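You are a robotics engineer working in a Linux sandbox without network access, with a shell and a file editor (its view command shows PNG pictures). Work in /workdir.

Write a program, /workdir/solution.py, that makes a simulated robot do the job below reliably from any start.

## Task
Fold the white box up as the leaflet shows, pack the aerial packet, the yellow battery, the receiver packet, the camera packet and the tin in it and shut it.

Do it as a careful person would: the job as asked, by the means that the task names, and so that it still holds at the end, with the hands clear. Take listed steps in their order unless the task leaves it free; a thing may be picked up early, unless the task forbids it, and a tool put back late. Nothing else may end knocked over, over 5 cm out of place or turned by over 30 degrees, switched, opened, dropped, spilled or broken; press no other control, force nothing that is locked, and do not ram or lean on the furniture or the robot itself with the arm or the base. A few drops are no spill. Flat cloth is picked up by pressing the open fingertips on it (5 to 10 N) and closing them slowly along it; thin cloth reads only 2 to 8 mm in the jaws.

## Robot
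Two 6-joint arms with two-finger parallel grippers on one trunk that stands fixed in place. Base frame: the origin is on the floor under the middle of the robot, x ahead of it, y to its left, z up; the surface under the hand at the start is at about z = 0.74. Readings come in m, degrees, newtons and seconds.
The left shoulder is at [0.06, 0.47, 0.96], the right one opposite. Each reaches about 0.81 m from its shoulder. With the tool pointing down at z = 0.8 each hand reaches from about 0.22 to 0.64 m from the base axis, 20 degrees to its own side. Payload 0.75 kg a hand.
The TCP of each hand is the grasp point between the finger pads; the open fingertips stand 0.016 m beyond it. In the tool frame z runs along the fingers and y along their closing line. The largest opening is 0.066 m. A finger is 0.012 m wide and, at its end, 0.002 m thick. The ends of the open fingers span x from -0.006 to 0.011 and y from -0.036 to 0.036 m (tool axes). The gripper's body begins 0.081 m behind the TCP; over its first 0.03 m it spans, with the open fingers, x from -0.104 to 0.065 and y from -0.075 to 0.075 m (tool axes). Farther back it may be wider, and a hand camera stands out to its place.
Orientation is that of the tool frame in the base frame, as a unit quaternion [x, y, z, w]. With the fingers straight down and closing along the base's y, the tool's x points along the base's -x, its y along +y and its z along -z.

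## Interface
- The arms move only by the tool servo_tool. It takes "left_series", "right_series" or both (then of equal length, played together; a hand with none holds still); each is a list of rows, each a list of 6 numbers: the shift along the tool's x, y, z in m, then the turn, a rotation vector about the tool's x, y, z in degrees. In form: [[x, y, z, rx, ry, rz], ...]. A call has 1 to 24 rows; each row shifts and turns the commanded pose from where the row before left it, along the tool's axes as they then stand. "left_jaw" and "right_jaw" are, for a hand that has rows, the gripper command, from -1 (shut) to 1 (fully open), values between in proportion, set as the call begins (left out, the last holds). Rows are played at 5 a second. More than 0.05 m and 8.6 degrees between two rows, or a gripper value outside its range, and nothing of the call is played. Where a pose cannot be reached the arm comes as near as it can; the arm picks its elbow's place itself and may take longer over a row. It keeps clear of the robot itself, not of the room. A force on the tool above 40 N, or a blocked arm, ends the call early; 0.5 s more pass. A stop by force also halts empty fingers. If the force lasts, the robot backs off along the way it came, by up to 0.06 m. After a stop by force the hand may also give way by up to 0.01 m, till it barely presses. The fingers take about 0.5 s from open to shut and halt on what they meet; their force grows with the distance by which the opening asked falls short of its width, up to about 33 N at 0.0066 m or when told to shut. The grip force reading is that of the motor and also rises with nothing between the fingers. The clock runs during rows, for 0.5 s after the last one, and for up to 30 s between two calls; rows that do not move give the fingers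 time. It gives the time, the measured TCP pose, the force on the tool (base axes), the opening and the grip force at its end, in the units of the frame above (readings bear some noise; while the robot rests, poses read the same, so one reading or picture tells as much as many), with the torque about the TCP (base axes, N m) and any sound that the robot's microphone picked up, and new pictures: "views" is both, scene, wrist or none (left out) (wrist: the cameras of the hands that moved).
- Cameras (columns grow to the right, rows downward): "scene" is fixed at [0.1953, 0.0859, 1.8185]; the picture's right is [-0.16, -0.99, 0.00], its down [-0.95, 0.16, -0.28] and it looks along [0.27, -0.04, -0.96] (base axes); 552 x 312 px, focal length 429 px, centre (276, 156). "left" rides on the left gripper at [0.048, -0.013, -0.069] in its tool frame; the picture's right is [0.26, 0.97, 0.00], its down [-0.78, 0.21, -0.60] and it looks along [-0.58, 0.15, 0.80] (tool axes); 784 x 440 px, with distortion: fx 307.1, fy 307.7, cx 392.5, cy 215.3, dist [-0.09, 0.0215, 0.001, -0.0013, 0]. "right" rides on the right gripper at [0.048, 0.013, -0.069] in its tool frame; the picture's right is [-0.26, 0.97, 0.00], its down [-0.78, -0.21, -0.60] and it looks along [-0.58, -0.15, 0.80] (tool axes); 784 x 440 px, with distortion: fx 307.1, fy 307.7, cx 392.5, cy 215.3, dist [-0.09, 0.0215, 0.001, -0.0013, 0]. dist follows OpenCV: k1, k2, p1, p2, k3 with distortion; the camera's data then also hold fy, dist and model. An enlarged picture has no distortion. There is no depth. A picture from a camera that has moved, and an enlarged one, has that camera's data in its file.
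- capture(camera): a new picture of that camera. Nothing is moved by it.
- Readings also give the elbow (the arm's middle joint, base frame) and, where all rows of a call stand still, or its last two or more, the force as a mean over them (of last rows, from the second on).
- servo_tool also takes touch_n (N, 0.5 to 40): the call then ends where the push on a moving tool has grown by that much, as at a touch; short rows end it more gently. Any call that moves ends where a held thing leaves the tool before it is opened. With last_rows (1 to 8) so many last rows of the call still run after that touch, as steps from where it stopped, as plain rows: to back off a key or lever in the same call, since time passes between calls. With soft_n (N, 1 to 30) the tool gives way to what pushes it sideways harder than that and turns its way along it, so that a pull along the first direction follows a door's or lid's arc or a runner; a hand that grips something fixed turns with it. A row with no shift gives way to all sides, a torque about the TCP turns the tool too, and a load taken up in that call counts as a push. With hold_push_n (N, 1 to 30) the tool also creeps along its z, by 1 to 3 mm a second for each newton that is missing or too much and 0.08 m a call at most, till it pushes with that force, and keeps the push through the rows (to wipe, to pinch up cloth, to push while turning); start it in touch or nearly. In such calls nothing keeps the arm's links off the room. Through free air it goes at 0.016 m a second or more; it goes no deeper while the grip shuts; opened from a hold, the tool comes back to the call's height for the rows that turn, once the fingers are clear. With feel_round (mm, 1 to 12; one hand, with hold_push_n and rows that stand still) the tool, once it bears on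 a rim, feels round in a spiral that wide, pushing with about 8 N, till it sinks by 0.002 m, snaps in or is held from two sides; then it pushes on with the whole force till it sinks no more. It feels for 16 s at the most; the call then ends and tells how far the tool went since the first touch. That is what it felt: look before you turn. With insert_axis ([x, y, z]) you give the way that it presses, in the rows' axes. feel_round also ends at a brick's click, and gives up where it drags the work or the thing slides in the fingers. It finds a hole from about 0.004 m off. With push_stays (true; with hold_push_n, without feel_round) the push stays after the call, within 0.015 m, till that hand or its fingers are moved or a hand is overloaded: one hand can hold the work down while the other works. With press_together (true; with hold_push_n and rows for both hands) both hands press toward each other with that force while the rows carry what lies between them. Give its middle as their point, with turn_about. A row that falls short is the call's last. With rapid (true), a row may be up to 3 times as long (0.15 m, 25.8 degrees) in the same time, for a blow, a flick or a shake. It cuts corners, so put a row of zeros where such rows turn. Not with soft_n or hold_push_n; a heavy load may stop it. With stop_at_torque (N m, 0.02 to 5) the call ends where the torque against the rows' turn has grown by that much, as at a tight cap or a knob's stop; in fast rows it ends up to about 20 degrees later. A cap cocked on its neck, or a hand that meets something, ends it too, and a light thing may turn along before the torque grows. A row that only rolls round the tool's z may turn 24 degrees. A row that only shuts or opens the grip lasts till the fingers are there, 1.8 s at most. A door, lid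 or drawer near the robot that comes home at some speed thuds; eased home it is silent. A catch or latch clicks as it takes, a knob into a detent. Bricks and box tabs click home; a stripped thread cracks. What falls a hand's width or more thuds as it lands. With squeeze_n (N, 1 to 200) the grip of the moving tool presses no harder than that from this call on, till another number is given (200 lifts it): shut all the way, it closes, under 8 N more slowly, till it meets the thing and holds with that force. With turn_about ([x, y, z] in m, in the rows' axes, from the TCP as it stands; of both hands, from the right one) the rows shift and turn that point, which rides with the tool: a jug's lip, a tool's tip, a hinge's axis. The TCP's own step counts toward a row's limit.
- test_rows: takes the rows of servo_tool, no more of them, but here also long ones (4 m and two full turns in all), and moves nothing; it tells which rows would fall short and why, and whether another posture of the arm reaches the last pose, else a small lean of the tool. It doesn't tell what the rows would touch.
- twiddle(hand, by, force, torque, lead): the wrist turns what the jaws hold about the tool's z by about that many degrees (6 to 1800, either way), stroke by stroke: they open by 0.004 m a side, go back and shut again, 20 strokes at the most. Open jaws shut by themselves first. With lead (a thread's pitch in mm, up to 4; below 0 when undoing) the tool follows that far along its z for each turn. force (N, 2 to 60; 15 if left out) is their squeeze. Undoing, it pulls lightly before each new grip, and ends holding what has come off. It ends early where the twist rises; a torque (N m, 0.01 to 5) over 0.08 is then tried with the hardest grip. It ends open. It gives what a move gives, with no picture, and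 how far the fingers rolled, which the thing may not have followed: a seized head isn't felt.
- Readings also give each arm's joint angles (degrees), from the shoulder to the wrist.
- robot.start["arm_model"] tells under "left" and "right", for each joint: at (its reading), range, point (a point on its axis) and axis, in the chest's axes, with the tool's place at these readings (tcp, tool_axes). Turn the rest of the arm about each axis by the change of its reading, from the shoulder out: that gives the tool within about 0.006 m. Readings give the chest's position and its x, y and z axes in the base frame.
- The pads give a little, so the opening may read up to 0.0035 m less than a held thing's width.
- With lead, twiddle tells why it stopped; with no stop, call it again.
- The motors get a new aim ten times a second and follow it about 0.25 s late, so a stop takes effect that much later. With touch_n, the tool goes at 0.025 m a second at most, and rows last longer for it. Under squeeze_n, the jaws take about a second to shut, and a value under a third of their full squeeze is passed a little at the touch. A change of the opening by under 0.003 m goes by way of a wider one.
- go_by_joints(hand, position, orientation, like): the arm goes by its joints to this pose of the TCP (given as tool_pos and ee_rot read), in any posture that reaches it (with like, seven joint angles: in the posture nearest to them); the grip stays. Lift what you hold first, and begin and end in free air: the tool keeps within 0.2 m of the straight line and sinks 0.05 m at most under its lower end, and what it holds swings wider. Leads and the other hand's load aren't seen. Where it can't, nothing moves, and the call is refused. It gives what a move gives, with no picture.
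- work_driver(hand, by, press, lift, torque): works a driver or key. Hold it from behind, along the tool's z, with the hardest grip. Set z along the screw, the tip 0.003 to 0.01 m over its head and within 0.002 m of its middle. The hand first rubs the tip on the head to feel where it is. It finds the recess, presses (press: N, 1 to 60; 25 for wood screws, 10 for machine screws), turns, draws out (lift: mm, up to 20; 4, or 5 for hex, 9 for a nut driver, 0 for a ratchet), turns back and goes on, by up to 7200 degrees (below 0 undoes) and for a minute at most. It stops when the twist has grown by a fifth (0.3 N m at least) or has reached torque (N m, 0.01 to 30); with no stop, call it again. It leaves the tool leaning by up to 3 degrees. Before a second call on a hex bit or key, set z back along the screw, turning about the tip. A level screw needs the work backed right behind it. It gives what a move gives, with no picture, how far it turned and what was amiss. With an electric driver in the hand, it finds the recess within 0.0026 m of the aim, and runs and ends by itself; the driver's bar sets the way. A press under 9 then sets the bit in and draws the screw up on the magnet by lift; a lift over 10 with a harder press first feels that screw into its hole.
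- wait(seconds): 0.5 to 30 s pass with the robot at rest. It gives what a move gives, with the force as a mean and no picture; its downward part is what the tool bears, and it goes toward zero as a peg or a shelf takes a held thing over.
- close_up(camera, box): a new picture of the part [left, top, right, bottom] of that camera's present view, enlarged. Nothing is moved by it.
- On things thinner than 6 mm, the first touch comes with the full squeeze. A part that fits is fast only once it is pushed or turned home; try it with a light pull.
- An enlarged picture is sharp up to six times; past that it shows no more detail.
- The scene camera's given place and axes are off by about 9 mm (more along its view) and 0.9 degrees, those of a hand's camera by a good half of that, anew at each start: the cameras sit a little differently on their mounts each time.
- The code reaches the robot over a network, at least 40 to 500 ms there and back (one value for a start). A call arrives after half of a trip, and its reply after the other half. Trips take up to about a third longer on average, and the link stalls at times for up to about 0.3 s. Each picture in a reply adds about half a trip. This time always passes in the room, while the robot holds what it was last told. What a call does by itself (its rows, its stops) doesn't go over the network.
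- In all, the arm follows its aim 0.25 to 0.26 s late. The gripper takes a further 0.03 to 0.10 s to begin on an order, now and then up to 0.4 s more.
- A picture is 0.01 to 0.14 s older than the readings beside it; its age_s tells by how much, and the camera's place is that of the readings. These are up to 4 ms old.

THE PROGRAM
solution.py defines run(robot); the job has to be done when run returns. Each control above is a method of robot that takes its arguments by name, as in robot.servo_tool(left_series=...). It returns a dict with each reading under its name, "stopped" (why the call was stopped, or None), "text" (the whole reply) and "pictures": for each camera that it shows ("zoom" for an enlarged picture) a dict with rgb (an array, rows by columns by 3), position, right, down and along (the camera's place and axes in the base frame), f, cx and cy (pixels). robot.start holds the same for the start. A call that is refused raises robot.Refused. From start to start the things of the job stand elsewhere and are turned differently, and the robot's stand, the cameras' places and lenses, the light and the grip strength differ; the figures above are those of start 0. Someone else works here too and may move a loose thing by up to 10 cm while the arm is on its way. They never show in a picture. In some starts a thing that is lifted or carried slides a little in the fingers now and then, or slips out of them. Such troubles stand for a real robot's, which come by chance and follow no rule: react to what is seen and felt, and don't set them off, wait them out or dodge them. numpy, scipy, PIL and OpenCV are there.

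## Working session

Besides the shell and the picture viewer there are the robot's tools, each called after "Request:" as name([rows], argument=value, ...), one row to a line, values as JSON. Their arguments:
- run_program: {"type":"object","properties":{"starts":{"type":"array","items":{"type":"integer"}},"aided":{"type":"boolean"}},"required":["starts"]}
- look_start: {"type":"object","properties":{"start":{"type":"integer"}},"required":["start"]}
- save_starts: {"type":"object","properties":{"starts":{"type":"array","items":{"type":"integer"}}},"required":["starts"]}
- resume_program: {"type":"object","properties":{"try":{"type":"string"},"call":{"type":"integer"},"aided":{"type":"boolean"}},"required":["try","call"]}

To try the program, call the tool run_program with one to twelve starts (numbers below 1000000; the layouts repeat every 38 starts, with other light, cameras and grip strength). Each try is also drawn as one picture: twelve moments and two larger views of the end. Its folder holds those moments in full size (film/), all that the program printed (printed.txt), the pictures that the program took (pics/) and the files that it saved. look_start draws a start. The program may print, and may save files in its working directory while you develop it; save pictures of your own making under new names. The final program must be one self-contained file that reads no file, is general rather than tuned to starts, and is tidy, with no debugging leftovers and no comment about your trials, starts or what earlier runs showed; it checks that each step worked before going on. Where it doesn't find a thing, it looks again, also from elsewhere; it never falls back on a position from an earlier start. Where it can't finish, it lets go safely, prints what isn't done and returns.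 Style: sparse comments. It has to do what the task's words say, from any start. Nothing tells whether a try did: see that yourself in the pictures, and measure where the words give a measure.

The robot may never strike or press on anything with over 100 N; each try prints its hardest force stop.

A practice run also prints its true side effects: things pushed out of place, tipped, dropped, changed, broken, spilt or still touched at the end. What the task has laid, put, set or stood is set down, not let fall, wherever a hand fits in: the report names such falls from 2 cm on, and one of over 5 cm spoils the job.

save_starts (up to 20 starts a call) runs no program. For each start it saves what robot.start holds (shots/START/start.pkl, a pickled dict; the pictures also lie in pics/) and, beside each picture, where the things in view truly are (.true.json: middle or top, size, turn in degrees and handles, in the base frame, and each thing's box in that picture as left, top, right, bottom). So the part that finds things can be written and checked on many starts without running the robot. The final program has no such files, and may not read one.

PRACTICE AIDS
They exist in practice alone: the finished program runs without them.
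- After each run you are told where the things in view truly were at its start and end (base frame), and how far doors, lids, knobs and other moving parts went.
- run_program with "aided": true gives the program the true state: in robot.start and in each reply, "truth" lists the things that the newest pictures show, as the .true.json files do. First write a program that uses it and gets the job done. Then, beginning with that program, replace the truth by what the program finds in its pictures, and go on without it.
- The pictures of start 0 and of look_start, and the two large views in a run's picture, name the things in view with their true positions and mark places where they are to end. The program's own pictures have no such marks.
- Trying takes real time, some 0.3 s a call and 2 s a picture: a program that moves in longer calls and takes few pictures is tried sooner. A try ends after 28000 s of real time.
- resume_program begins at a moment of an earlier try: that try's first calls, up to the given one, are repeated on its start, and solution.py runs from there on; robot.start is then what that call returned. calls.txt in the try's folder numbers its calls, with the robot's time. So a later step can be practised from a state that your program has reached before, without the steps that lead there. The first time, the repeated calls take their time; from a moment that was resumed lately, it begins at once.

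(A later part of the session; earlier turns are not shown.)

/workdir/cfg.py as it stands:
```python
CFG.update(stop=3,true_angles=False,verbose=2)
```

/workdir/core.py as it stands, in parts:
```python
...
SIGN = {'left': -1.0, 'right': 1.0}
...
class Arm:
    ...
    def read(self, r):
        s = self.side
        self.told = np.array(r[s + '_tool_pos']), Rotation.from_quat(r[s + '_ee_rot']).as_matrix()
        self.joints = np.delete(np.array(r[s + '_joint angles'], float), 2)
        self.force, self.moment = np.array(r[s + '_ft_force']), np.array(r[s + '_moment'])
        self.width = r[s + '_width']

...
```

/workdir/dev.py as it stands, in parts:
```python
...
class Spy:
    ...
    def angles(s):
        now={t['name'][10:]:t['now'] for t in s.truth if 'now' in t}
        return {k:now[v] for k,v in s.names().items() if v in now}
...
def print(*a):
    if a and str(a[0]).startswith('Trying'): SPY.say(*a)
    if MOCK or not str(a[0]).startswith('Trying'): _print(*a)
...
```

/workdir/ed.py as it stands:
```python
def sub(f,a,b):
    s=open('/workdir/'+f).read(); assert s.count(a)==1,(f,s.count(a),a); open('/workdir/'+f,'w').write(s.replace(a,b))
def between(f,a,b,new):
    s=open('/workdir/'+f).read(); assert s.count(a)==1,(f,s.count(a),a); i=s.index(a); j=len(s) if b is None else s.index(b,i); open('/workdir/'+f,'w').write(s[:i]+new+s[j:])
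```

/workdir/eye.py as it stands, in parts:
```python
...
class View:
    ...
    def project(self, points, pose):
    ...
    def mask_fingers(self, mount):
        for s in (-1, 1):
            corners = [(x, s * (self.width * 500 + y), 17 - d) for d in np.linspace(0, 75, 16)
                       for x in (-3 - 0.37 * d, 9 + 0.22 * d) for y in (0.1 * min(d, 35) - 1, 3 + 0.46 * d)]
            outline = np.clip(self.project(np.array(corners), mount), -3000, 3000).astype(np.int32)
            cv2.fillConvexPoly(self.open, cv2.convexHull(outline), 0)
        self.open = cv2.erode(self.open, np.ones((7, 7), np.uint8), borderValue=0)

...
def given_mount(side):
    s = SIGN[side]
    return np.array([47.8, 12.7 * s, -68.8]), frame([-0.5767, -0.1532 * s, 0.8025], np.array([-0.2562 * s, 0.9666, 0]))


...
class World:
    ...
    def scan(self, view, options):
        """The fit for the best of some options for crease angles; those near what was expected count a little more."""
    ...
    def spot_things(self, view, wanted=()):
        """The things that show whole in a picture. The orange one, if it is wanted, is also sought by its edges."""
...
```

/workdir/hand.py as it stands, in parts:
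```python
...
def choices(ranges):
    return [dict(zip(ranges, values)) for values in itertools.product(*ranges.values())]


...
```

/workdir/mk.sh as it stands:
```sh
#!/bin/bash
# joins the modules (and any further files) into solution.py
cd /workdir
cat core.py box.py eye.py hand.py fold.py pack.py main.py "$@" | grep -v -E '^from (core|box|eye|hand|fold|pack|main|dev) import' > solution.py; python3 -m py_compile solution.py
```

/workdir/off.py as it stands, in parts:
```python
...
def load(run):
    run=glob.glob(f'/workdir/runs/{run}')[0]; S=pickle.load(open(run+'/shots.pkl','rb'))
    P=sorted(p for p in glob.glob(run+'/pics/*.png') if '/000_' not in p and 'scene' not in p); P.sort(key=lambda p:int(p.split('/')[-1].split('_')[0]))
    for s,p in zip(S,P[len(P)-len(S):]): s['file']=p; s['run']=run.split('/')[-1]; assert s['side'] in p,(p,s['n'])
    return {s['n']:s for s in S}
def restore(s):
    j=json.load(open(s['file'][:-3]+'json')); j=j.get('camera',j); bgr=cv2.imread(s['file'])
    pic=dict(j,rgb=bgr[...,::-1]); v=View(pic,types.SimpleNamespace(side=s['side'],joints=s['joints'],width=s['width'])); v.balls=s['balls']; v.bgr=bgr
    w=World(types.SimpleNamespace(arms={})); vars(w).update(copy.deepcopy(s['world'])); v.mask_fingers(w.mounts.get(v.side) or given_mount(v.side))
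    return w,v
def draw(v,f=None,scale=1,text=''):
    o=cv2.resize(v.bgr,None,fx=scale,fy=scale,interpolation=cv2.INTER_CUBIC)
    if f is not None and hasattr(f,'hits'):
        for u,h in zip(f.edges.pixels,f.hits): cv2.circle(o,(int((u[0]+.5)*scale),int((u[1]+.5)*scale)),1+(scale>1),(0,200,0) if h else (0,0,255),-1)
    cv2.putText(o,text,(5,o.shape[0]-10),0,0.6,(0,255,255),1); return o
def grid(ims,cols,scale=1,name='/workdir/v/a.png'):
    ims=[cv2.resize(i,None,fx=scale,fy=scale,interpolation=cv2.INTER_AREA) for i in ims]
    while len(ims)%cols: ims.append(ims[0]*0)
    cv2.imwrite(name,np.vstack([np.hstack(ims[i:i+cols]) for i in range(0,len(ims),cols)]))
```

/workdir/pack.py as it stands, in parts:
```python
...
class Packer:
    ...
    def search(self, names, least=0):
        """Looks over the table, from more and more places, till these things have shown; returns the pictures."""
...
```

```bash
cd /workdir; python3 - <<'E'
from ed import *
sub('eye.py','''            corners = [(x, s * (self.width * 500 + y), 17 - d) for d in np.linspace(0, 75, 16)
                       for x in (-3 - 0.37 * d, 9 + 0.22 * d) for y in (0.1 * min(d, 35) - 1, 3 + 0.46 * d)]
            outline = np.clip(self.project(np.array(corners), mount), -3000, 3000).astype(np.int32)
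            cv2.fillConvexPoly(self.open, cv2.convexHull(outline), 0)
''','''            corners = np.array([(x, s * (self.width * 500 + y), 17 - d) for d in np.linspace(0, 75, 16)
                                for x in (-3 - 0.37 * d, 9 + 0.22 * d) for y in (0.1 * min(d, 35) - 1, 3 + 0.46 * d)])
            ahead = corners[(corners - mount[0]) @ mount[1][:, 2] > 5]
            cv2.fillConvexPoly(self.open, cv2.convexHull(self.project(ahead, mount).astype(np.int32)), 0)
''')
E
python3 - <<'E'
from off import *
def old(self,mount):
    o=np.ones_like(self.open)
    for s in (-1, 1):
        corners = [(x, s * (self.width * 500 + y), 17 - d) for d in np.linspace(0, 75, 16) for x in (-3 - 0.37 * d, 9 + 0.22 * d) for y in (0.1 * min(d, 35) - 1, 3 + 0.46 * d)]
        outline = np.clip(self.project(np.array(corners), mount), -3000, 3000).astype(np.int32)
        cv2.fillConvexPoly(o, cv2.convexHull(outline), 0)
    return cv2.erode(o, np.ones((7, 7), np.uint8), borderValue=0)
rows=[];ims=[]
for run in sorted(glob.glob('runs/06[2369]_*'))+['runs/071_start114']:
    try: S=load(run[5:])
    except Exception as e: continue
    for side in SIGN:
        s=[s for s in S.values() if s['side']==side][-1]; w,v=restore(s); o=old(v,w.mounts[side])
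        rows.append((run[5:],side,o.mean(),v.open.mean(),(v.open>o).mean(),(v.open<o).mean()))
for r in sorted(rows,key=lambda r:-r[4]-r[5])[:8]: print(r[:2],np.round(r[2:],3).tolist())
print('open share',min(r[3] for r in rows),max(r[3] for r in rows))
S=load('071_start114')
for n in (326,342,379):
    w,v=restore(S[n]); f=w.scan(v,choices({'near side':w.angles['near side']+np.arange(-8,13,2)})); print(n,f.count,f.share,f.angles['near side'],S[n]['angles'].get('near side'))
o=draw(v,f,1,f'{n} {f.count}'); o[v.open==0]//=2; o[v.open==0,2]+=60; ims.append(o)
for n in (36,44,83,86,202):
    w,v=restore(S[n]); print(n,list(w.spot_things(v)))
for off in ((-16,6,16),(-16,-8,16),(14,0,-16)):
    w,v=restore(S[342]); v.open[:]=1; g=given_mount('right'); v.mask_fingers((g[0]+off,g[1])); o=v.bgr.copy(); o[v.open==0]//=2; o[v.open==0,2]+=60; ims.append(o)
grid(ims,2,0.6)
E
```

```text
('071_start114', 'right') [0.347, 0.567, 0.22, 0.0]
('062_start19', 'right') [0.522, 0.532, 0.01, 0.0]
('069_start102', 'right') [0.546, 0.555, 0.01, 0.0]
('063_start4', 'left') [0.566, 0.574, 0.008, 0.0]
('062_start23', 'right') [0.584, 0.591, 0.007, 0.0]
('069_start79', 'right') [0.577, 0.579, 0.002, 0.0]
('069_start87', 'left') [0.574, 0.575, 0.001, 0.0]
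('062_start2', 'left') [0.582, 0.583, 0.0, 0.0]
open share 0.532426948051948 0.6379841141001855
326 137 0.9785714285714285 0.34092786238360206 0.1
342 123 0.8978102189781022 6.286689740268593 5.1
379 112 0.8115942028985508 8.711685344605586 8.3
36 ['yellow battery', 'tin']
44 ['tin']
83 ['yellow battery']
86 ['yellow battery']
202 ['yellow battery']
```

View /workdir/v/a.png

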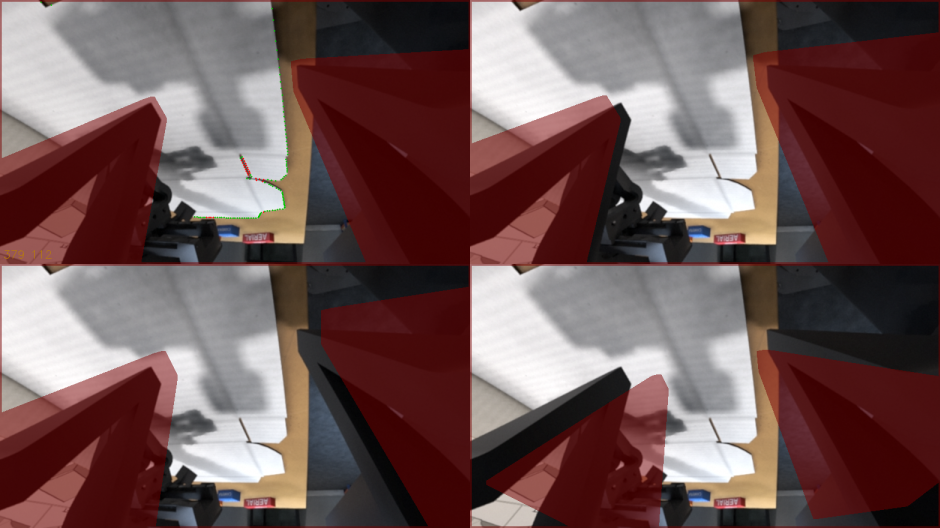

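```bash
cd /workdir; python3 - <<'E'
import glob,re
for r in sorted(glob.glob('runs/06[2369]_*/log.txt')):
    L=open(r).read().split('\n')
    for i,l in enumerate(L):
        m=re.search(r'the (\w\w\w).* was not gripped',l)
        if m:
            k=m.group(1)
            def seen(rng):
                for j in rng:
                    q=re.search(k+r' (\[[^\]]*\]-?\d+ e\[[^\]]*\]-?\d+\*?)',L[j]) if 'things' in L[j] else None
                    if q: return q.group(1)
            low=[L[j].strip() for j in range(i-4,i) if 'lower' in L[j] or '!!' in L[j]]
            print(r[5:-8],k,seen(range(i,0,-1)),'->',seen(range(i,len(L))),[x[:75] for x in low])
E
```

```text
062_start16 tin [497 -392]200 e[4 6]-23 -> [585 -378]85 e[3 6]41 ['846   lower None miss [-0 -1 1] F [-1 0 2] w66 at [498 -391 763]']
062_start2 tin [299 -352]72 e[9 7]-71 -> [334 -442]93 e[8 4]-49 ['150   lower None miss [-1 -0 -1] F [-1 1 3] w66 at [302 -351 763]']
062_start21 cam [444 338]127 e[1 -2]1 -> [480 420]123 e[2 -1]0 ['653   lower None miss [0 -1 0] F [-1 0 3] w66 at [446 335 763]']
062_start5 rec [639 425]83 e[5 -5]1 -> [639 426]82 e[5 -4]-0 ['938 !! stopped in row 1 (left hand): the force on the tool passed its limit', '938   lower stopped in row 1 (left hand): the force on the tool passed its ']
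062_start5 rec [639 426]84 e[5 -4]2 -> [639 427]81 e[5 -3]-1 ['958 !! stopped in row 2 (left hand): the force on the tool passed its limit', '958   lower stopped in row 2 (left hand): the force on the tool passed its ']
062_start5 tin [522 -339]23 e[2 -4]-80 -> [591 -403]86 e[1 -8]-17 ['1037   lower None miss [-0 0 0] F [-0 1 2] w66 at [523 -339 763]']
063_start15 rec [598 173]78 e[-7 5]0 -> [518 162]71 e[-9 5]-1 ['79   lower None miss [-1 2 -5] F [7 -4 -3] w66 at [599 173 764]']
063_start18 cam [486 282]39 e[2 -4]-0 -> [429 248]34 e[3 -4]-1 ['52   lower None miss [1 0 -1] F [-5 2 2] w66 at [488 280 763]']
063_start28 aer [696 242]157 e[1 -10]-0 -> [696 242]157 e[1 -10]-0 ['735 !! stopped in row 3 (left hand): the force on the tool passed its limit', '735   lower stopped in row 3 (left hand): the force on the tool passed its ']
063_start28 aer [389 -39]91 e[-1 30]1 -> [381 -103]92 e[-4 -7]-1 ['995   lower None miss [-2 -1 1] F [4 6 -2] w66 at [389 -35 766]']
063_start28 aer [383 -101]93 e[-2 -5]-0 -> [376 -97]91 e[-2 -4]-0 ['1064   lower None miss [1 1 13] F [-4 -7 23] w66 at [383 -98 766]', '1065 !! stopped in row 2 (right hand): the force on the tool passed its lim']
063_start28 rec [326 -94]85 e[-0 -5]-0 -> [314 -90]84 e[-1 -5]-0 ['1137   lower None miss [3 3 16] F [-6 -10 21] w65 at [326 -91 766]']
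063_start28 rec [314 -90]84 e[-1 -5]-0 -> [272 -86]87 e[-2 -6]-2 ['1151   lower None miss [4 5 17] F [-5 -11 20] w59 at [315 -87 766]']
063_start32 aer [404 -76]72 e[-1 0]-1 -> [417 -80]71 e[0 -1]0 ['933   lower None miss [3 4 15] F [-5 -7 16] w45 at [405 -73 766]']
063_start32 tin [483 -57]43 e[2 -17]36 -> [494 -41]103 e[3 -17]84 ['1066   lower None miss [4 8 30] F [-9 -2 27] w66 at [485 -57 766]', '1067 !! stopped in row 3 (right hand): the force on the tool passed its lim']
063_start32 tin [448 -4]92 e[5 -5]16 -> [449 -4]86 e[-1 -4]-5 ['1132 !! stopped in row 2 (left hand): the force on the tool passed its limi', '1132   lower None miss [17 -6 38] F [-2 3 5] w66 at [448 -4 767]']
063_start32 tin [449 -4]86 e[-1 -4]-5 -> [453 -7]16 e[2 1]-29 ['1148   lower None miss [2 3 10] F [-0 -2 22] w66 at [449 -3 767]']
063_start32 tin [453 -7]16 e[2 1]-29 -> [460 -6]26 e[2 3]-29 ['1163   lower None miss [2 3 10] F [-0 0 19] w66 at [453 -6 767]']
063_start32 tin [460 -6]26 e[2 3]-29 -> [457 -12]59 e[-2 -2]12 ['1178   lower None miss [3 2 11] F [-1 -1 20] w66 at [460 -6 767]']
063_start32 tin [456 -11]55 e[-3 -1]8 -> [461 -14]116 e[-2 -1]60 ['1246   lower None miss [2 3 10] F [-0 0 17] w66 at [457 -10 767]']
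063_start32 yel [447 -106]92 e[-4 3]-3 -> [442 -103]72 e[-10 4]0* ['1378   lower None miss [1 2 14] F [-3 -3 13] w66 at [447 -103 766]']
063_start32 yel [442 -103]72 e[-10 4]0* -> None ['1392   lower None miss [1 1 14] F [-5 -4 13] w61 at [443 -101 766]']
063_start36 aer [518 442]141 e[-12 11]1 -> [445 471]142 e[-11 13]2 ['1007   lower None miss [-3 -1 -0] F [-3 1 3] w66 at [519 442 764]']
066_start39 cam [378 345]124 e[-9 6]3 -> [427 380]124 e[-7 9]2 ['794   lower None miss [2 -1 4] F [-3 -2 15] w65 at [380 342 763]']
066_start43 tin [565 -211]132 e[2 -3]-23 -> [540 -135]135 e[1 -3]-21 ['81   lower None miss [1 -2 0] F [1 1 2] w66 at [568 -209 763]']
066_start46 rec [581 353]109 e[6 7]0 -> [581 353]111 e[6 7]2 ['657 !! stopped in row 2 (left hand): the force on the tool passed its limit', '657   lower stopped in row 2 (left hand): the force on the tool passed its ']
066_start46 cam [341 340]11 e[8 4]2 -> [253 381]11 e[8 4]0 ['727   lower None miss [-1 2 0] F [-3 1 1] w66 at [343 341 763]']
069_start102 cam [362 324]90 e[5 -2]-0 -> [310 323]88 e[6 -4]-2 ['52   lower None miss [1 0 1] F [1 -1 3] w66 at [365 324 763]']
069_start106 cam [336 302]133 e[-3 2]2 -> [276 334]132 e[-3 5]1 ['85   lower None miss [0 -0 -1] F [-2 2 0] w66 at [338 300 763]']
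069_start107 cam [534 216]31 e[4 -3]0 -> [491 151]31 e[3 -2]1 ['103   lower None miss [0 1 1] F [-2 0 1] w66 at [536 214 763]']
069_start108 rec [461 396]54 e[-11 9]-87 -> [471 386]140 e[-1 -0]-1 ['760   lower something is in the way miss [3 -2 12] F [-3 -1 12] w66 at [461']
069_start83 tin [349 -332]32 e[-8 -3]11 -> [274 -385]72 e[-10 -5]59 ['52   lower None miss [-0 0 1] F [-1 -0 2] w66 at [352 -330 763]']
069_start83 yel [499 -401]58 e[-11 -3]-1 -> [499 -402]58 e[-11 -3]0 ['714   lower None miss [-2 0 0] F [0 0 2] w66 at [500 -399 763]']
069_start83 yel [499 -402]58 e[-11 -3]0 -> [499 -402]59 e[-11 -3]-0 ['730   lower None miss [1 -0 0] F [-3 -1 3] w66 at [500 -400 763]']
069_start83 yel [499 -402]59 e[-11 -3]-0 -> [499 -402]59 e[-11 -3]0 ['746   lower None miss [0 1 -0] F [-4 -1 1] w66 at [500 -399 763]']
069_start83 yel [499 -402]59 e[-11 -3]0 -> [502 -420]77 e[-8 -19]18 ['762   lower None miss [1 0 0] F [-3 -1 2] w66 at [501 -400 763]']
```

```bash
cd /workdir; echo "CFG.update(stop=None,true_angles=False)" > cfg.py; ./mk.sh; grep -n -E "pickle|CFG|SPY|truth|/workdir" solution.py; awk 'length>120' solution.py | wc -l; md5sum solution.py; cp solution.py old/final_b.py
```

```text
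0
913bb7334237adbcb6dbe3a8ab122446  solution.py
```

Request:
run_program(starts=[114,153,155,156,158,159,160,161,162,163,164,166])

```text
start 114: the program ran to its end; ended at 1119 s after 777 calls; force stops 0; side effects: none; picture: runs/072_start114/film.png
truly, at the start (base frame, m): white box middle [0.462, -0.034, 0.741], turned -1.0 degrees; aerial packet middle [0.364, 0.449, 0.751], turned 26.0 degrees; white box inside top [0.463, -0.032, 0.743], turned -1.0 degrees; yellow battery middle [0.47, -0.42, 0.75], turned 4.0 degrees; receiver packet middle [0.505, 0.443, 0.75], turned 167.0 degrees; camera packet middle [0.335, 0.306, 0.751], turned -78.0 degrees; tin middle [0.592, -0.32, 0.751], turned -103.0 degrees; white box left lid wing middle [0.35, 0.177, 0.741], turned to 0.0 degrees (shut 90.0, open 0.0); white box left front ear middle [0.336, -0.14, 0.741], turned to -0.0 degrees (shut 90.0, open 0.0); white box lid flap middle [0.466, 0.268, 0.741], turned to 0.0 degrees (shut 90.0, open 0.0); white box left side middle [0.337, -0.032, 0.741], turned to 0.0 degrees (shut 90.0, open 0.0); white box lid middle [0.465, 0.172, 0.741], turned to 0.0 degrees (shut 90.0, open 0.0); white box left back ear middle [0.338, 0.073, 0.741], turned to 0.0 degrees (shut 90.0, open 0.0); white box back wall middle [0.464, 0.072, 0.741], turned to -0.0 degrees (shut 90.0, open 0.0); white box front wall middle [0.461, -0.14, 0.741], turned to -0.0 degrees (shut 90.0, open 0.0); white box wall top middle [0.461, -0.167, 0.741], turned to -0.0 degrees (shut 90.0, open 0.0)
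truly, at the end (base frame, m): white box middle [0.405, -0.07, 0.741], turned -3.0 degrees; white box inside top [0.405, -0.068, 0.743], turned -3.0 degrees; tin middle [0.46, -0.033, 0.754], turned -32.0 degrees; white box wall top middle [0.4, -0.149, 0.79], turned to 79.8 degrees (shut 90.0, open 0.0); white box front wall middle [0.4, -0.152, 0.766], turned to 89.5 degrees (shut 90.0, open 0.0); white box inner wall middle [0.401, -0.145, 0.767], turned to 99.2 degrees (shut 90.0, open 0.0); white box lid flap middle [0.401, -0.14, 0.763], turned to 84.9 degrees (shut 90.0, open 0.0); white box lid middle [0.405, -0.063, 0.786], turned to 94.9 degrees (shut 90.0, open 0.0); white box left side middle [0.303, -0.064, 0.766], turned to 89.6 degrees (shut 90.0, open 0.0); white box right lid wing middle [0.501, -0.071, 0.768], turned to 93.2 degrees (shut 90.0, open 0.0); white box right side middle [0.506, -0.076, 0.766], turned to 89.6 degrees (shut 90.0, open 0.0); white box back wall middle [0.409, 0.012, 0.766], turned to 87.6 degrees (shut 90.0, open 0.0); white box right back ear middle [0.484, 0.004, 0.766], turned to 89.9 degrees (shut 90.0, open 0.0)
truly, parts that move: white box left lid wing turns from 90 (shut) to 0 (open) degrees: 0 at the start, 0 to 155.5 on the way, 90.5 at the end; white box left front ear turns from 90 (shut) to 0 (open) degrees: -0 at the start, -22.2 to 159.9 on the way, 89.6 at the end; white box lid flap turns from 90 (shut) to 0 (open) degrees: 0 at the start, 0 to 109.9 on the way, 84.9 at the end; white box left side turns from 90 (shut) to 0 (open) degrees: 0 at the start, 0 to 144.1 on the way, 89.6 at the end; white box lid turns from 90 (shut) to 0 (open) degrees: 0 at the start, -0.3 to 94.9 on the way, 94.9 at the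 end; white box left back ear turns from 90 (shut) to 0 (open) degrees: 0 at the start, -22.1 to 162.6 on the way, 89.9 at the end; white box back wall turns from 90 (shut) to 0 (open) degrees: -0 at the start, -0.1 to 90.6 on the way, 87.6 at the end; white box front wall turns from 90 (shut) to 0 (open) degrees: -0 at the start, -0.1 to 91.2 on the way, 89.5 at the end
The box is folded, packed and shut.

start 153: the program ran to its end; ended at 1475 s after 972 calls; force stops 0; side effects: none; picture: runs/072_start153/film.png
truly, at the start (base frame, m): white box middle [0.346, -0.079, 0.741], turned 25.0 degrees; aerial packet middle [0.379, 0.455, 0.751], turned 0.0 degrees; white box inside top [0.345, -0.078, 0.743], turned 25.0 degrees; yellow battery middle [0.522, -0.29, 0.75], turned 83.0 degrees; receiver packet middle [0.281, 0.438, 0.75], turned 110.0 degrees; camera packet middle [0.395, 0.263, 0.751], turned 1.0 degrees; tin middle [0.373, -0.332, 0.751], turned -180.0 degrees; white box back wall middle [0.301, 0.017, 0.741], turned to -0.0 degrees (shut 90.0, open 0.0); white box front wall middle [0.39, -0.175, 0.741], turned to -0.0 degrees (shut 90.0, open 0.0); white box left side middle [0.232, -0.132, 0.741], turned to 0.0 degrees (shut 90.0, open 0.0); white box right side middle [0.46, -0.026, 0.741], turned to 0.0 degrees (shut 90.0, open 0.0); white box wall top middle [0.402, -0.2, 0.741], turned to -0.0 degrees (shut 90.0, open 0.0); white box right lid wing middle [0.362, 0.159, 0.741], turned to 0.0 degrees (shut 90.0, open 0.0); white box left back ear middle [0.188, -0.037, 0.741], turned to 0.0 degrees (shut 90.0, open 0.0); white box left front ear middle [0.277, -0.23, 0.741], turned to -0.0 degrees (shut 90.0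, open 0.0); white box inner wall middle [0.413, -0.224, 0.741], turned to -0.0 degrees (shut 90.0, open 0.0)
truly, at the end (base frame, m): white box middle [0.393, -0.071, 0.741], turned -6.0 degrees; white box inside top [0.393, -0.07, 0.743], turned -6.0 degrees; tin middle [0.45, -0.036, 0.754], turned -164.0 degrees; white box wall top middle [0.384, -0.149, 0.79], turned to 80.2 degrees (shut 90.0, open 0.0); white box front wall middle [0.384, -0.153, 0.766], turned to 89.5 degrees (shut 90.0, open 0.0); white box inner wall middle [0.385, -0.146, 0.767], turned to 98.8 degrees (shut 90.0, open 0.0); white box lid flap middle [0.385, -0.141, 0.763], turned to 85.1 degrees (shut 90.0, open 0.0); white box lid middle [0.393, -0.064, 0.786], turned to 94.7 degrees (shut 90.0, open 0.0); white box left side middle [0.292, -0.061, 0.766], turned to 89.6 degrees (shut 90.0, open 0.0); white box right lid wing middle [0.487, -0.077, 0.768], turned to 97.8 degrees (shut 90.0, open 0.0); white box right side middle [0.494, -0.082, 0.766], turned to 89.6 degrees (shut 90.0, open 0.0); white box back wall middle [0.401, 0.011, 0.766], turned to 87.8 degrees (shut 90.0, open 0.0); white box right back ear middle [0.475, -0.001, 0.766], turned to 89.4 degrees (shut 90.0, open 0.0); parcel middle [0.693, 0.43, 0.815], turned -86.0 degrees; leaflet middle [0.675, -0.001, 0.873], turned -81.0 degrees
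truly, parts that move: white box back wall turns from 90 (shut) to 0 (open) degrees: -0 at the start, -0.1 to 90.6 on the way, 87.8 at the end; white box front wall turns from 90 (shut) to 0 (open) degrees: -0 at the start, -0.2 to 90.9 on the way, 89.5 at the end; white box left side turns from 90 (shut) to 0 (open) degrees: 0 at the start, 0 to 142.8 on the way, 89.6 at the end; white box right side turns from 90 (shut) to 0 (open) degrees: 0 at the start, 0 to 147.1 on the way, 89.6 at the end; white box wall top turns from 90 (shut) to 0 (open) degrees: -0 at the start, -0.4 to 98.4 on the way, 80.2 at the end; white box right lid wing turns from 90 (shut) to 0 (open) degrees: 0 at the start, 0 to 166.8 on the way, 97.8 at the end; white box left back ear turns from 90 (shut) to 0 (open) degrees: 0 at the start, -18.8 to 162.8 on the way, 89.4 at the end; white box left front ear turns from 90 (shut) to 0 (open) degrees: -0 at the start, -18.9 to 162.4 on the way, 89.6 at the end
Trying again: left hand out of reach, approached as far as the arm can: row 2 (row 2: the arm would meet the robot's body; short by 0.004 m and 0.0 degrees)
The box is folded, packed and shut.

start 155: the program ran to its end; ended at 1062 s after 729 calls; force stops 0; side effects: none; picture: runs/072_start155/film.png
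truly, at the start (base frame, m): white box middle [0.372, -0.104, 0.741], turned -10.0 degrees; aerial packet middle [0.592, 0.356, 0.751], turned -15.0 degrees; white box inside top [0.372, -0.103, 0.743], turned -10.0 degrees; yellow battery middle [0.613, -0.311, 0.75], turned 46.0 degrees; receiver packet middle [0.421, 0.342, 0.75], turned -170.0 degrees; camera packet middle [0.3, 0.34, 0.751], turned -102.0 degrees; tin middle [0.309, -0.378, 0.751], turned 93.0 degrees; white box front wall middle [0.354, -0.208, 0.741], turned to -0.0 degrees (shut 90.0, open 0.0); white box right side middle [0.496, -0.126, 0.741], turned to 0.0 degrees (shut 90.0, open 0.0); white box wall top middle [0.349, -0.235, 0.741], turned to -0.0 degrees (shut 90.0, open 0.0); white box right front ear middle [0.477, -0.232, 0.741], turned to -0.0 degrees (shut 90.0, open 0.0); white box back wall middle [0.39, 0.0, 0.741], turned to -0.0 degrees (shut 90.0, open 0.0); white box inner wall middle [0.345, -0.262, 0.741], turned to -0.0 degrees (shut 90.0, open 0.0); white box left side middle [0.248, -0.083, 0.741], turned to 0.0 degrees (shut 90.0, open 0.0); white box right back ear middle [0.514, -0.022, 0.741], turned to 0.0 degrees (shut 90.0, open 0.0); white box left lid wing middle [0.294, 0.122, 0.741], turned to 0.0 degrees (shut 90.0, open 0.0)
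truly, at the end (base frame, m): white box middle [0.407, -0.068, 0.741], turned -4.0 degrees; white box inside top [0.408, -0.066, 0.743], turned -4.0 degrees; tin middle [0.464, -0.032, 0.754], turned 152.0 degrees; white box wall top middle [0.402, -0.146, 0.79], turned to 81.8 degrees (shut 90.0, open 0.0); white box front wall middle [0.401, -0.149, 0.766], turned to 89.5 degrees (shut 90.0, open 0.0); white box inner wall middle [0.402, -0.142, 0.767], turned to 97.9 degrees (shut 90.0, open 0.0); white box lid flap middle [0.402, -0.138, 0.763], turned to 84.8 degrees (shut 90.0, open 0.0); white box lid middle [0.408, -0.061, 0.786], turned to 94.3 degrees (shut 90.0, open 0.0); white box left side middle [0.306, -0.06, 0.766], turned to 89.6 degrees (shut 90.0, open 0.0); white box right lid wing middle [0.504, -0.071, 0.768], turned to 92.4 degrees (shut 90.0, open 0.0); white box right side middle [0.509, -0.075, 0.766], turned to 89.6 degrees (shut 90.0, open 0.0); white box back wall middle [0.413, 0.014, 0.766], turned to 88.1 degrees (shut 90.0, open 0.0); white box right back ear middle [0.488, 0.005, 0.766], turned to 90.5 degrees (shut 90.0, open 0.0)
truly, parts that move: white box front wall turns from 90 (shut) to 0 (open) degrees: -0 at the start, -0 to 90.7 on the way, 89.5 at the end; white box right side turns from 90 (shut) to 0 (open) degrees: 0 at the start, 0 to 145.1 on the way, 89.6 at the end; white box wall top turns from 90 (shut) to 0 (open) degrees: -0 at the start, -0.2 to 98.3 on the way, 81.8 at the end; white box right front ear turns from 90 (shut) to 0 (open) degrees: -0 at the start, -25.1 to 161.8 on the way, 89.6 at the end; white box back wall turns from 90 (shut) to 0 (open) degrees: -0 at the start, -0.1 to 90.6 on the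 way, 88.1 at the end; white box inner wall turns from 90 (shut) to 0 (open) degrees: -0 at the start, -0.2 to 115.6 on the way, 97.9 at the end; white box left side turns from 90 (shut) to 0 (open) degrees: 0 at the start, 0 to 143.7 on the way, 89.6 at the end; white box right back ear turns from 90 (shut) to 0 (open) degrees: 0 at the start, -25 to 161.8 on the way, 90.5 at the end
The box is folded, packed and shut.

start 156: the program ran to its end; ended at 1247 s after 827 calls; force stops 0; side effects: none; picture: runs/072_start156/film.png
truly, at the start (base frame, m): white box middle [0.39, -0.062, 0.741], turned 30.0 degrees; aerial packet middle [0.468, 0.284, 0.751], turned 86.0 degrees; white box inside top [0.389, -0.061, 0.743], turned 30.0 degrees; yellow battery middle [0.448, -0.33, 0.75], turned -164.0 degrees; receiver packet middle [0.296, 0.417, 0.75], turned -54.0 degrees; camera packet middle [0.443, 0.439, 0.751], turned 147.0 degrees; tin middle [0.609, -0.253, 0.751], turned -76.0 degrees; white box left side middle [0.282, -0.126, 0.741], turned to 0.0 degrees (shut 90.0, open 0.0); white box back wall middle [0.337, 0.029, 0.741], turned to -0.0 degrees (shut 90.0, open 0.0); white box left back ear middle [0.229, -0.035, 0.741], turned to 0.0 degrees (shut 90.0, open 0.0); white box front wall middle [0.444, -0.154, 0.741], turned to -0.0 degrees (shut 90.0, open 0.0); white box left front ear middle [0.336, -0.219, 0.741], turned to -0.0 degrees (shut 90.0, open 0.0); white box wall top middle [0.458, -0.177, 0.741], turned to -0.0 degrees (shut 90.0, open 0.0); white box right side middle [0.499, 0.001, 0.741], turned to 0.0 degrees (shut 90.0, open 0.0); white box inner wall middle [0.471, -0.2, 0.741], turned to -0.0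 degrees (shut 90.0, open 0.0); white box right back ear middle [0.445, 0.092, 0.741], turned to 0.0 degrees (shut 90.0, open 0.0)
truly, at the end (base frame, m): white box middle [0.411, -0.068, 0.741], turned -2.0 degrees; white box inside top [0.411, -0.066, 0.743], turned -2.0 degrees; tin middle [0.468, -0.03, 0.754], turned 31.0 degrees; white box wall top middle [0.408, -0.147, 0.79], turned to 82.4 degrees (shut 90.0, open 0.0); white box front wall middle [0.408, -0.15, 0.766], turned to 89.5 degrees (shut 90.0, open 0.0); white box inner wall middle [0.408, -0.143, 0.767], turned to 98.1 degrees (shut 90.0, open 0.0); white box lid flap middle [0.409, -0.139, 0.765], turned to 83.7 degrees (shut 90.0, open 0.0); white box lid middle [0.411, -0.061, 0.787], turned to 94.4 degrees (shut 90.0, open 0.0); white box left side middle [0.31, -0.064, 0.766], turned to 89.5 degrees (shut 90.0, open 0.0); white box left lid wing middle [0.314, -0.06, 0.768], turned to 89.2 degrees (shut 90.0, open 0.0); white box right lid wing middle [0.508, -0.067, 0.768], turned to 92.1 degrees (shut 90.0, open 0.0); white box right side middle [0.513, -0.072, 0.766], turned to 89.5 degrees (shut 90.0, open 0.0); white box back wall middle [0.414, 0.014, 0.766], turned to 87.6 degrees (shut 90.0, open 0.0); white box right back ear middle [0.489, 0.007, 0.766], turned to 89.8 degrees (shut 90.0, open 0.0); leaflet middle [0.754, 0.075, 0.873], turned -88.0 degrees
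truly, parts that move: white box left side turns from 90 (shut) to 0 (open) degrees: 0 at the start, 0 to 143.9 on the way, 89.5 at the end; white box back wall turns from 90 (shut) to 0 (open) degrees: -0 at the start, -0.2 to 90.5 on the way, 87.6 at the end; white box left back ear turns from 90 (shut) to 0 (open) degrees: 0 at the start, -21.7 to 165.6 on the way, 89.8 at the end; white box front wall turns from 90 (shut) to 0 (open) degrees: -0 at the start, -0 to 90.7 on the way, 89.5 at the end; white box left front ear turns from 90 (shut) to 0 (open) degrees: -0 at the start, -21.8 to 162.1 on the way, 89.6 at the end; white box wall top turns from 90 (shut) to 0 (open) degrees: -0 at the start, -0.2 to 98.7 on the way, 82.4 at the end; white box right side turns from 90 (shut) to 0 (open) degrees: 0 at the start, 0 to 142.9 on the way, 89.5 at the end; white box inner wall turns from 90 (shut) to 0 (open) degrees: -0 at the start, -1.5 to 109.8 on the way, 98.1 at the end
The box is folded, packed and shut.

start 158: the program ran to its end; ended at 1484 s after 780 calls; force stops 0; side effects: none; picture: runs/072_start158/film.png
truly, at the start (base frame, m): white box middle [0.388, -0.015, 0.741], turned -28.0 degrees; aerial packet middle [0.553, 0.349, 0.751], turned -11.0 degrees; white box inside top [0.389, -0.014, 0.743], turned -28.0 degrees; yellow battery middle [0.442, -0.36, 0.75], turned -71.0 degrees; receiver packet middle [0.439, 0.381, 0.75], turned -172.0 degrees; camera packet middle [0.366, 0.366, 0.751], turned 19.0 degrees; tin middle [0.555, -0.362, 0.751], turned 173.0 degrees; white box left front ear middle [0.227, -0.052, 0.741], turned to -0.0 degrees (shut 90.0, open 0.0); white box front wall middle [0.339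, -0.109, 0.741], turned to -0.0 degrees (shut 90.0, open 0.0); white box wall top middle [0.327, -0.133, 0.741], turned to -0.0 degrees (shut 90.0, open 0.0); white box left lid wing middle [0.383, 0.224, 0.741], turned to 0.0 degrees (shut 90.0, open 0.0); white box inner wall middle [0.314, -0.157, 0.741], turned to 0.0 degrees (shut 90.0, open 0.0); white box left side middle [0.277, 0.043, 0.741], turned to 0.0 degrees (shut 90.0, open 0.0); white box left back ear middle [0.326, 0.136, 0.741], turned to 0.0 degrees (shut 90.0, open 0.0); white box lid middle [0.484, 0.168, 0.741], turned to 0.0 degrees (shut 90.0, open 0.0); white box back wall middle [0.437, 0.079, 0.741], turned to -0.0 degrees (shut 90.0, open 0.0)
truly, at the end (base frame, m): white box middle [0.409, -0.065, 0.741], turned -2.0 degrees; white box inside top [0.409, -0.063, 0.743], turned -2.0 degrees; tin middle [0.466, -0.023, 0.754], turned -111.0 degrees; white box wall top middle [0.406, -0.143, 0.79], turned to 80.4 degrees (shut 90.0, open 0.0); white box front wall middle [0.406, -0.147, 0.766], turned to 89.5 degrees (shut 90.0, open 0.0); white box inner wall middle [0.406, -0.139, 0.767], turned to 98.6 degrees (shut 90.0, open 0.0); white box lid flap middle [0.406, -0.135, 0.763], turned to 84.9 degrees (shut 90.0, open 0.0); white box lid middle [0.409, -0.058, 0.786], turned to 94.8 degrees (shut 90.0, open 0.0); white box left side middle [0.307, -0.061, 0.766], turned to 89.6 degrees (shut 90.0, open 0.0); white box right lid wing middle [0.504, -0.064, 0.768], turned to 94.3 degrees (shut 90.0, open 0.0); white box right side middle [0.51, -0.068, 0.766], turned to 89.6 degrees (shut 90.0, open 0.0); white box back wall middle [0.412, 0.018, 0.766], turned to 87.6 degrees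 (shut 90.0, open 0.0); white box right back ear middle [0.486, 0.011, 0.766], turned to 89.9 degrees (shut 90.0, open 0.0)
truly, parts that move: white box left front ear turns from 90 (shut) to 0 (open) degrees: -0 at the start, -22.4 to 162.1 on the way, 89.6 at the end; white box front wall turns from 90 (shut) to 0 (open) degrees: -0 at the start, -0 to 90.7 on the way, 89.5 at the end; white box wall top turns from 90 (shut) to 0 (open) degrees: -0 at the start, -0.2 to 97.8 on the way, 80.4 at the end; white box left lid wing turns from 90 (shut) to 0 (open) degrees: 0 at the start, 0 to 158.3 on the way, 92.7 at the end; white box inner wall turns from 90 (shut) to 0 (open) degrees: 0 at the start, 0 to 117.9 on the way, 98.6 at the end; white box left side turns from 90 (shut) to 0 (open) degrees: 0 at the start, 0 to 144.1 on the way, 89.6 at the end; white box left back ear turns from 90 (shut) to 0 (open) degrees: 0 at the start, -22.3 to 164 on the way, 89.3 at the end; white box lid turns from 90 (shut) to 0 (open) degrees: 0 at the start, -0.3 to 94.8 on the way, 94.8 at the end
The box is folded, packed and shut.

start 159: the program ran to its end; ended at 1244 s after 840 calls; force stops 0; side effects: none; picture: runs/072_start159/film.png
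truly, at the start (base frame, m): white box middle [0.393, -0.014, 0.741], turned 14.0 degrees; aerial packet middle [0.552, 0.23, 0.751], turned -97.0 degrees; white box inside top [0.392, -0.013, 0.743], turned 14.0 degrees; yellow battery middle [0.502, -0.397, 0.75], turned 99.0 degrees; receiver packet middle [0.618, 0.366, 0.75], turned -91.0 degrees; camera packet middle [0.423, 0.392, 0.751], turned -84.0 degrees; tin middle [0.357, -0.329, 0.751], turned 21.0 degrees; white box lid middle [0.343, 0.186, 0.741], turned to -0.0 degrees (shut 90.0, open 0.0); white box back wall middle [0.367, 0.088, 0.741], turned to -0.0 degrees (shut 90.0, open 0.0); white box left lid wing middle [0.23, 0.161, 0.741], turned to 0.0 degrees (shut 90.0, open 0.0); white box lid flap middle [0.32, 0.279, 0.741], turned to 0.0 degrees (shut 90.0, open 0.0); white box left back ear middle [0.245, 0.057, 0.741], turned to 0.0 degrees (shut 90.0, open 0.0); white box left front ear middle [0.297, -0.149, 0.741], turned to -0.0 degrees (shut 90.0, open 0.0); white box right lid wing middle [0.454, 0.217, 0.741], turned to 0.0 degrees (shut 90.0, open 0.0); white box front wall middle [0.418, -0.117, 0.741], turned to -0.0 degrees (shut 90.0, open 0.0); white box wall top middle [0.425, -0.144, 0.741], turned to -0.0 degrees (shut 90.0, open 0.0)
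truly, at the end (base frame, m): white box middle [0.415, -0.066, 0.741], turned 1.0 degrees; white box inside top [0.415, -0.064, 0.743], turned 1.0 degrees; tin middle [0.469, -0.026, 0.754], turned 119.0 degrees; white box wall top middle [0.416, -0.145, 0.79], turned to 80.8 degrees (shut 90.0, open 0.0); white box front wall middle [0.416, -0.148, 0.766], turned to 89.5 degrees (shut 90.0, open 0.0); white box inner wall middle [0.416, -0.141, 0.767], turned to 98.2 degrees (shut 90.0, open 0.0); white box lid flap middle [0.416, -0.136, 0.763], turned to 84.9 degrees (shut 90.0, open 0.0); white box lid middle [0.415, -0.059, 0.786], turned to 94.9 degrees (shut 90.0, open 0.0); white box left side middle [0.314, -0.067, 0.766], turned to 89.6 degrees (shut 90.0, open 0.0); white box left lid wing middle [0.319, -0.062, 0.768], turned to 91.0 degrees (shut 90.0, open 0.0); white box right lid wing middle [0.511, -0.06, 0.768], turned to 93.6 degrees (shut 90.0, open 0.0); white box right side middle [0.517, -0.065, 0.766], turned to 89.6 degrees (shut 90.0, open 0.0); white box back wall middle [0.414, 0.017, 0.766], turned to 87.6 degrees (shut 90.0, open 0.0); white box right back ear middle [0.489, 0.013, 0.766], turned to 89.8 degrees (shut 90.0, open 0.0)
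truly, parts that move: white box lid turns from 90 (shut) to 0 (open) degrees: -0 at the start, -0.2 to 94.9 on the way, 94.9 at the end; white box back wall turns from 90 (shut) to 0 (open) degrees: -0 at the start, -0.1 to 90.6 on the way, 87.6 at the end; white box left lid wing turns from 90 (shut) to 0 (open) degrees: 0 at the start, 0 to 156.1 on the way, 91 at the end; white box lid flap turns from 90 (shut) to 0 (open) degrees: 0 at the start, -0.1 to 110 on the way, 84.9 at the end; white box left back ear turns from 90 (shut) to 0 (open) degrees: 0 at the start, -24.9 to 161.8 on the way, 91.8 at the end; white box left front ear turns from 90 (shut) to 0 (open) degrees: -0 at the start, -25 to 160.5 on the way, 89.6 at the end; white box right lid wing turns from 90 (shut) to 0 (open) degrees: 0 at the start, 0 to 160.8 on the way, 93.6 at the end; white box front wall turns from 90 (shut) to 0 (open) degrees: -0 at the start, -0 to 90.8 on the way, 89.5 at the end
Trying again: the yellow battery was not gripped
The box is folded, packed and shut.

start 160: the program ran to its end; ended at 1417 s after 924 calls; force stops 0; side effects: none; picture: runs/072_start160/film.png
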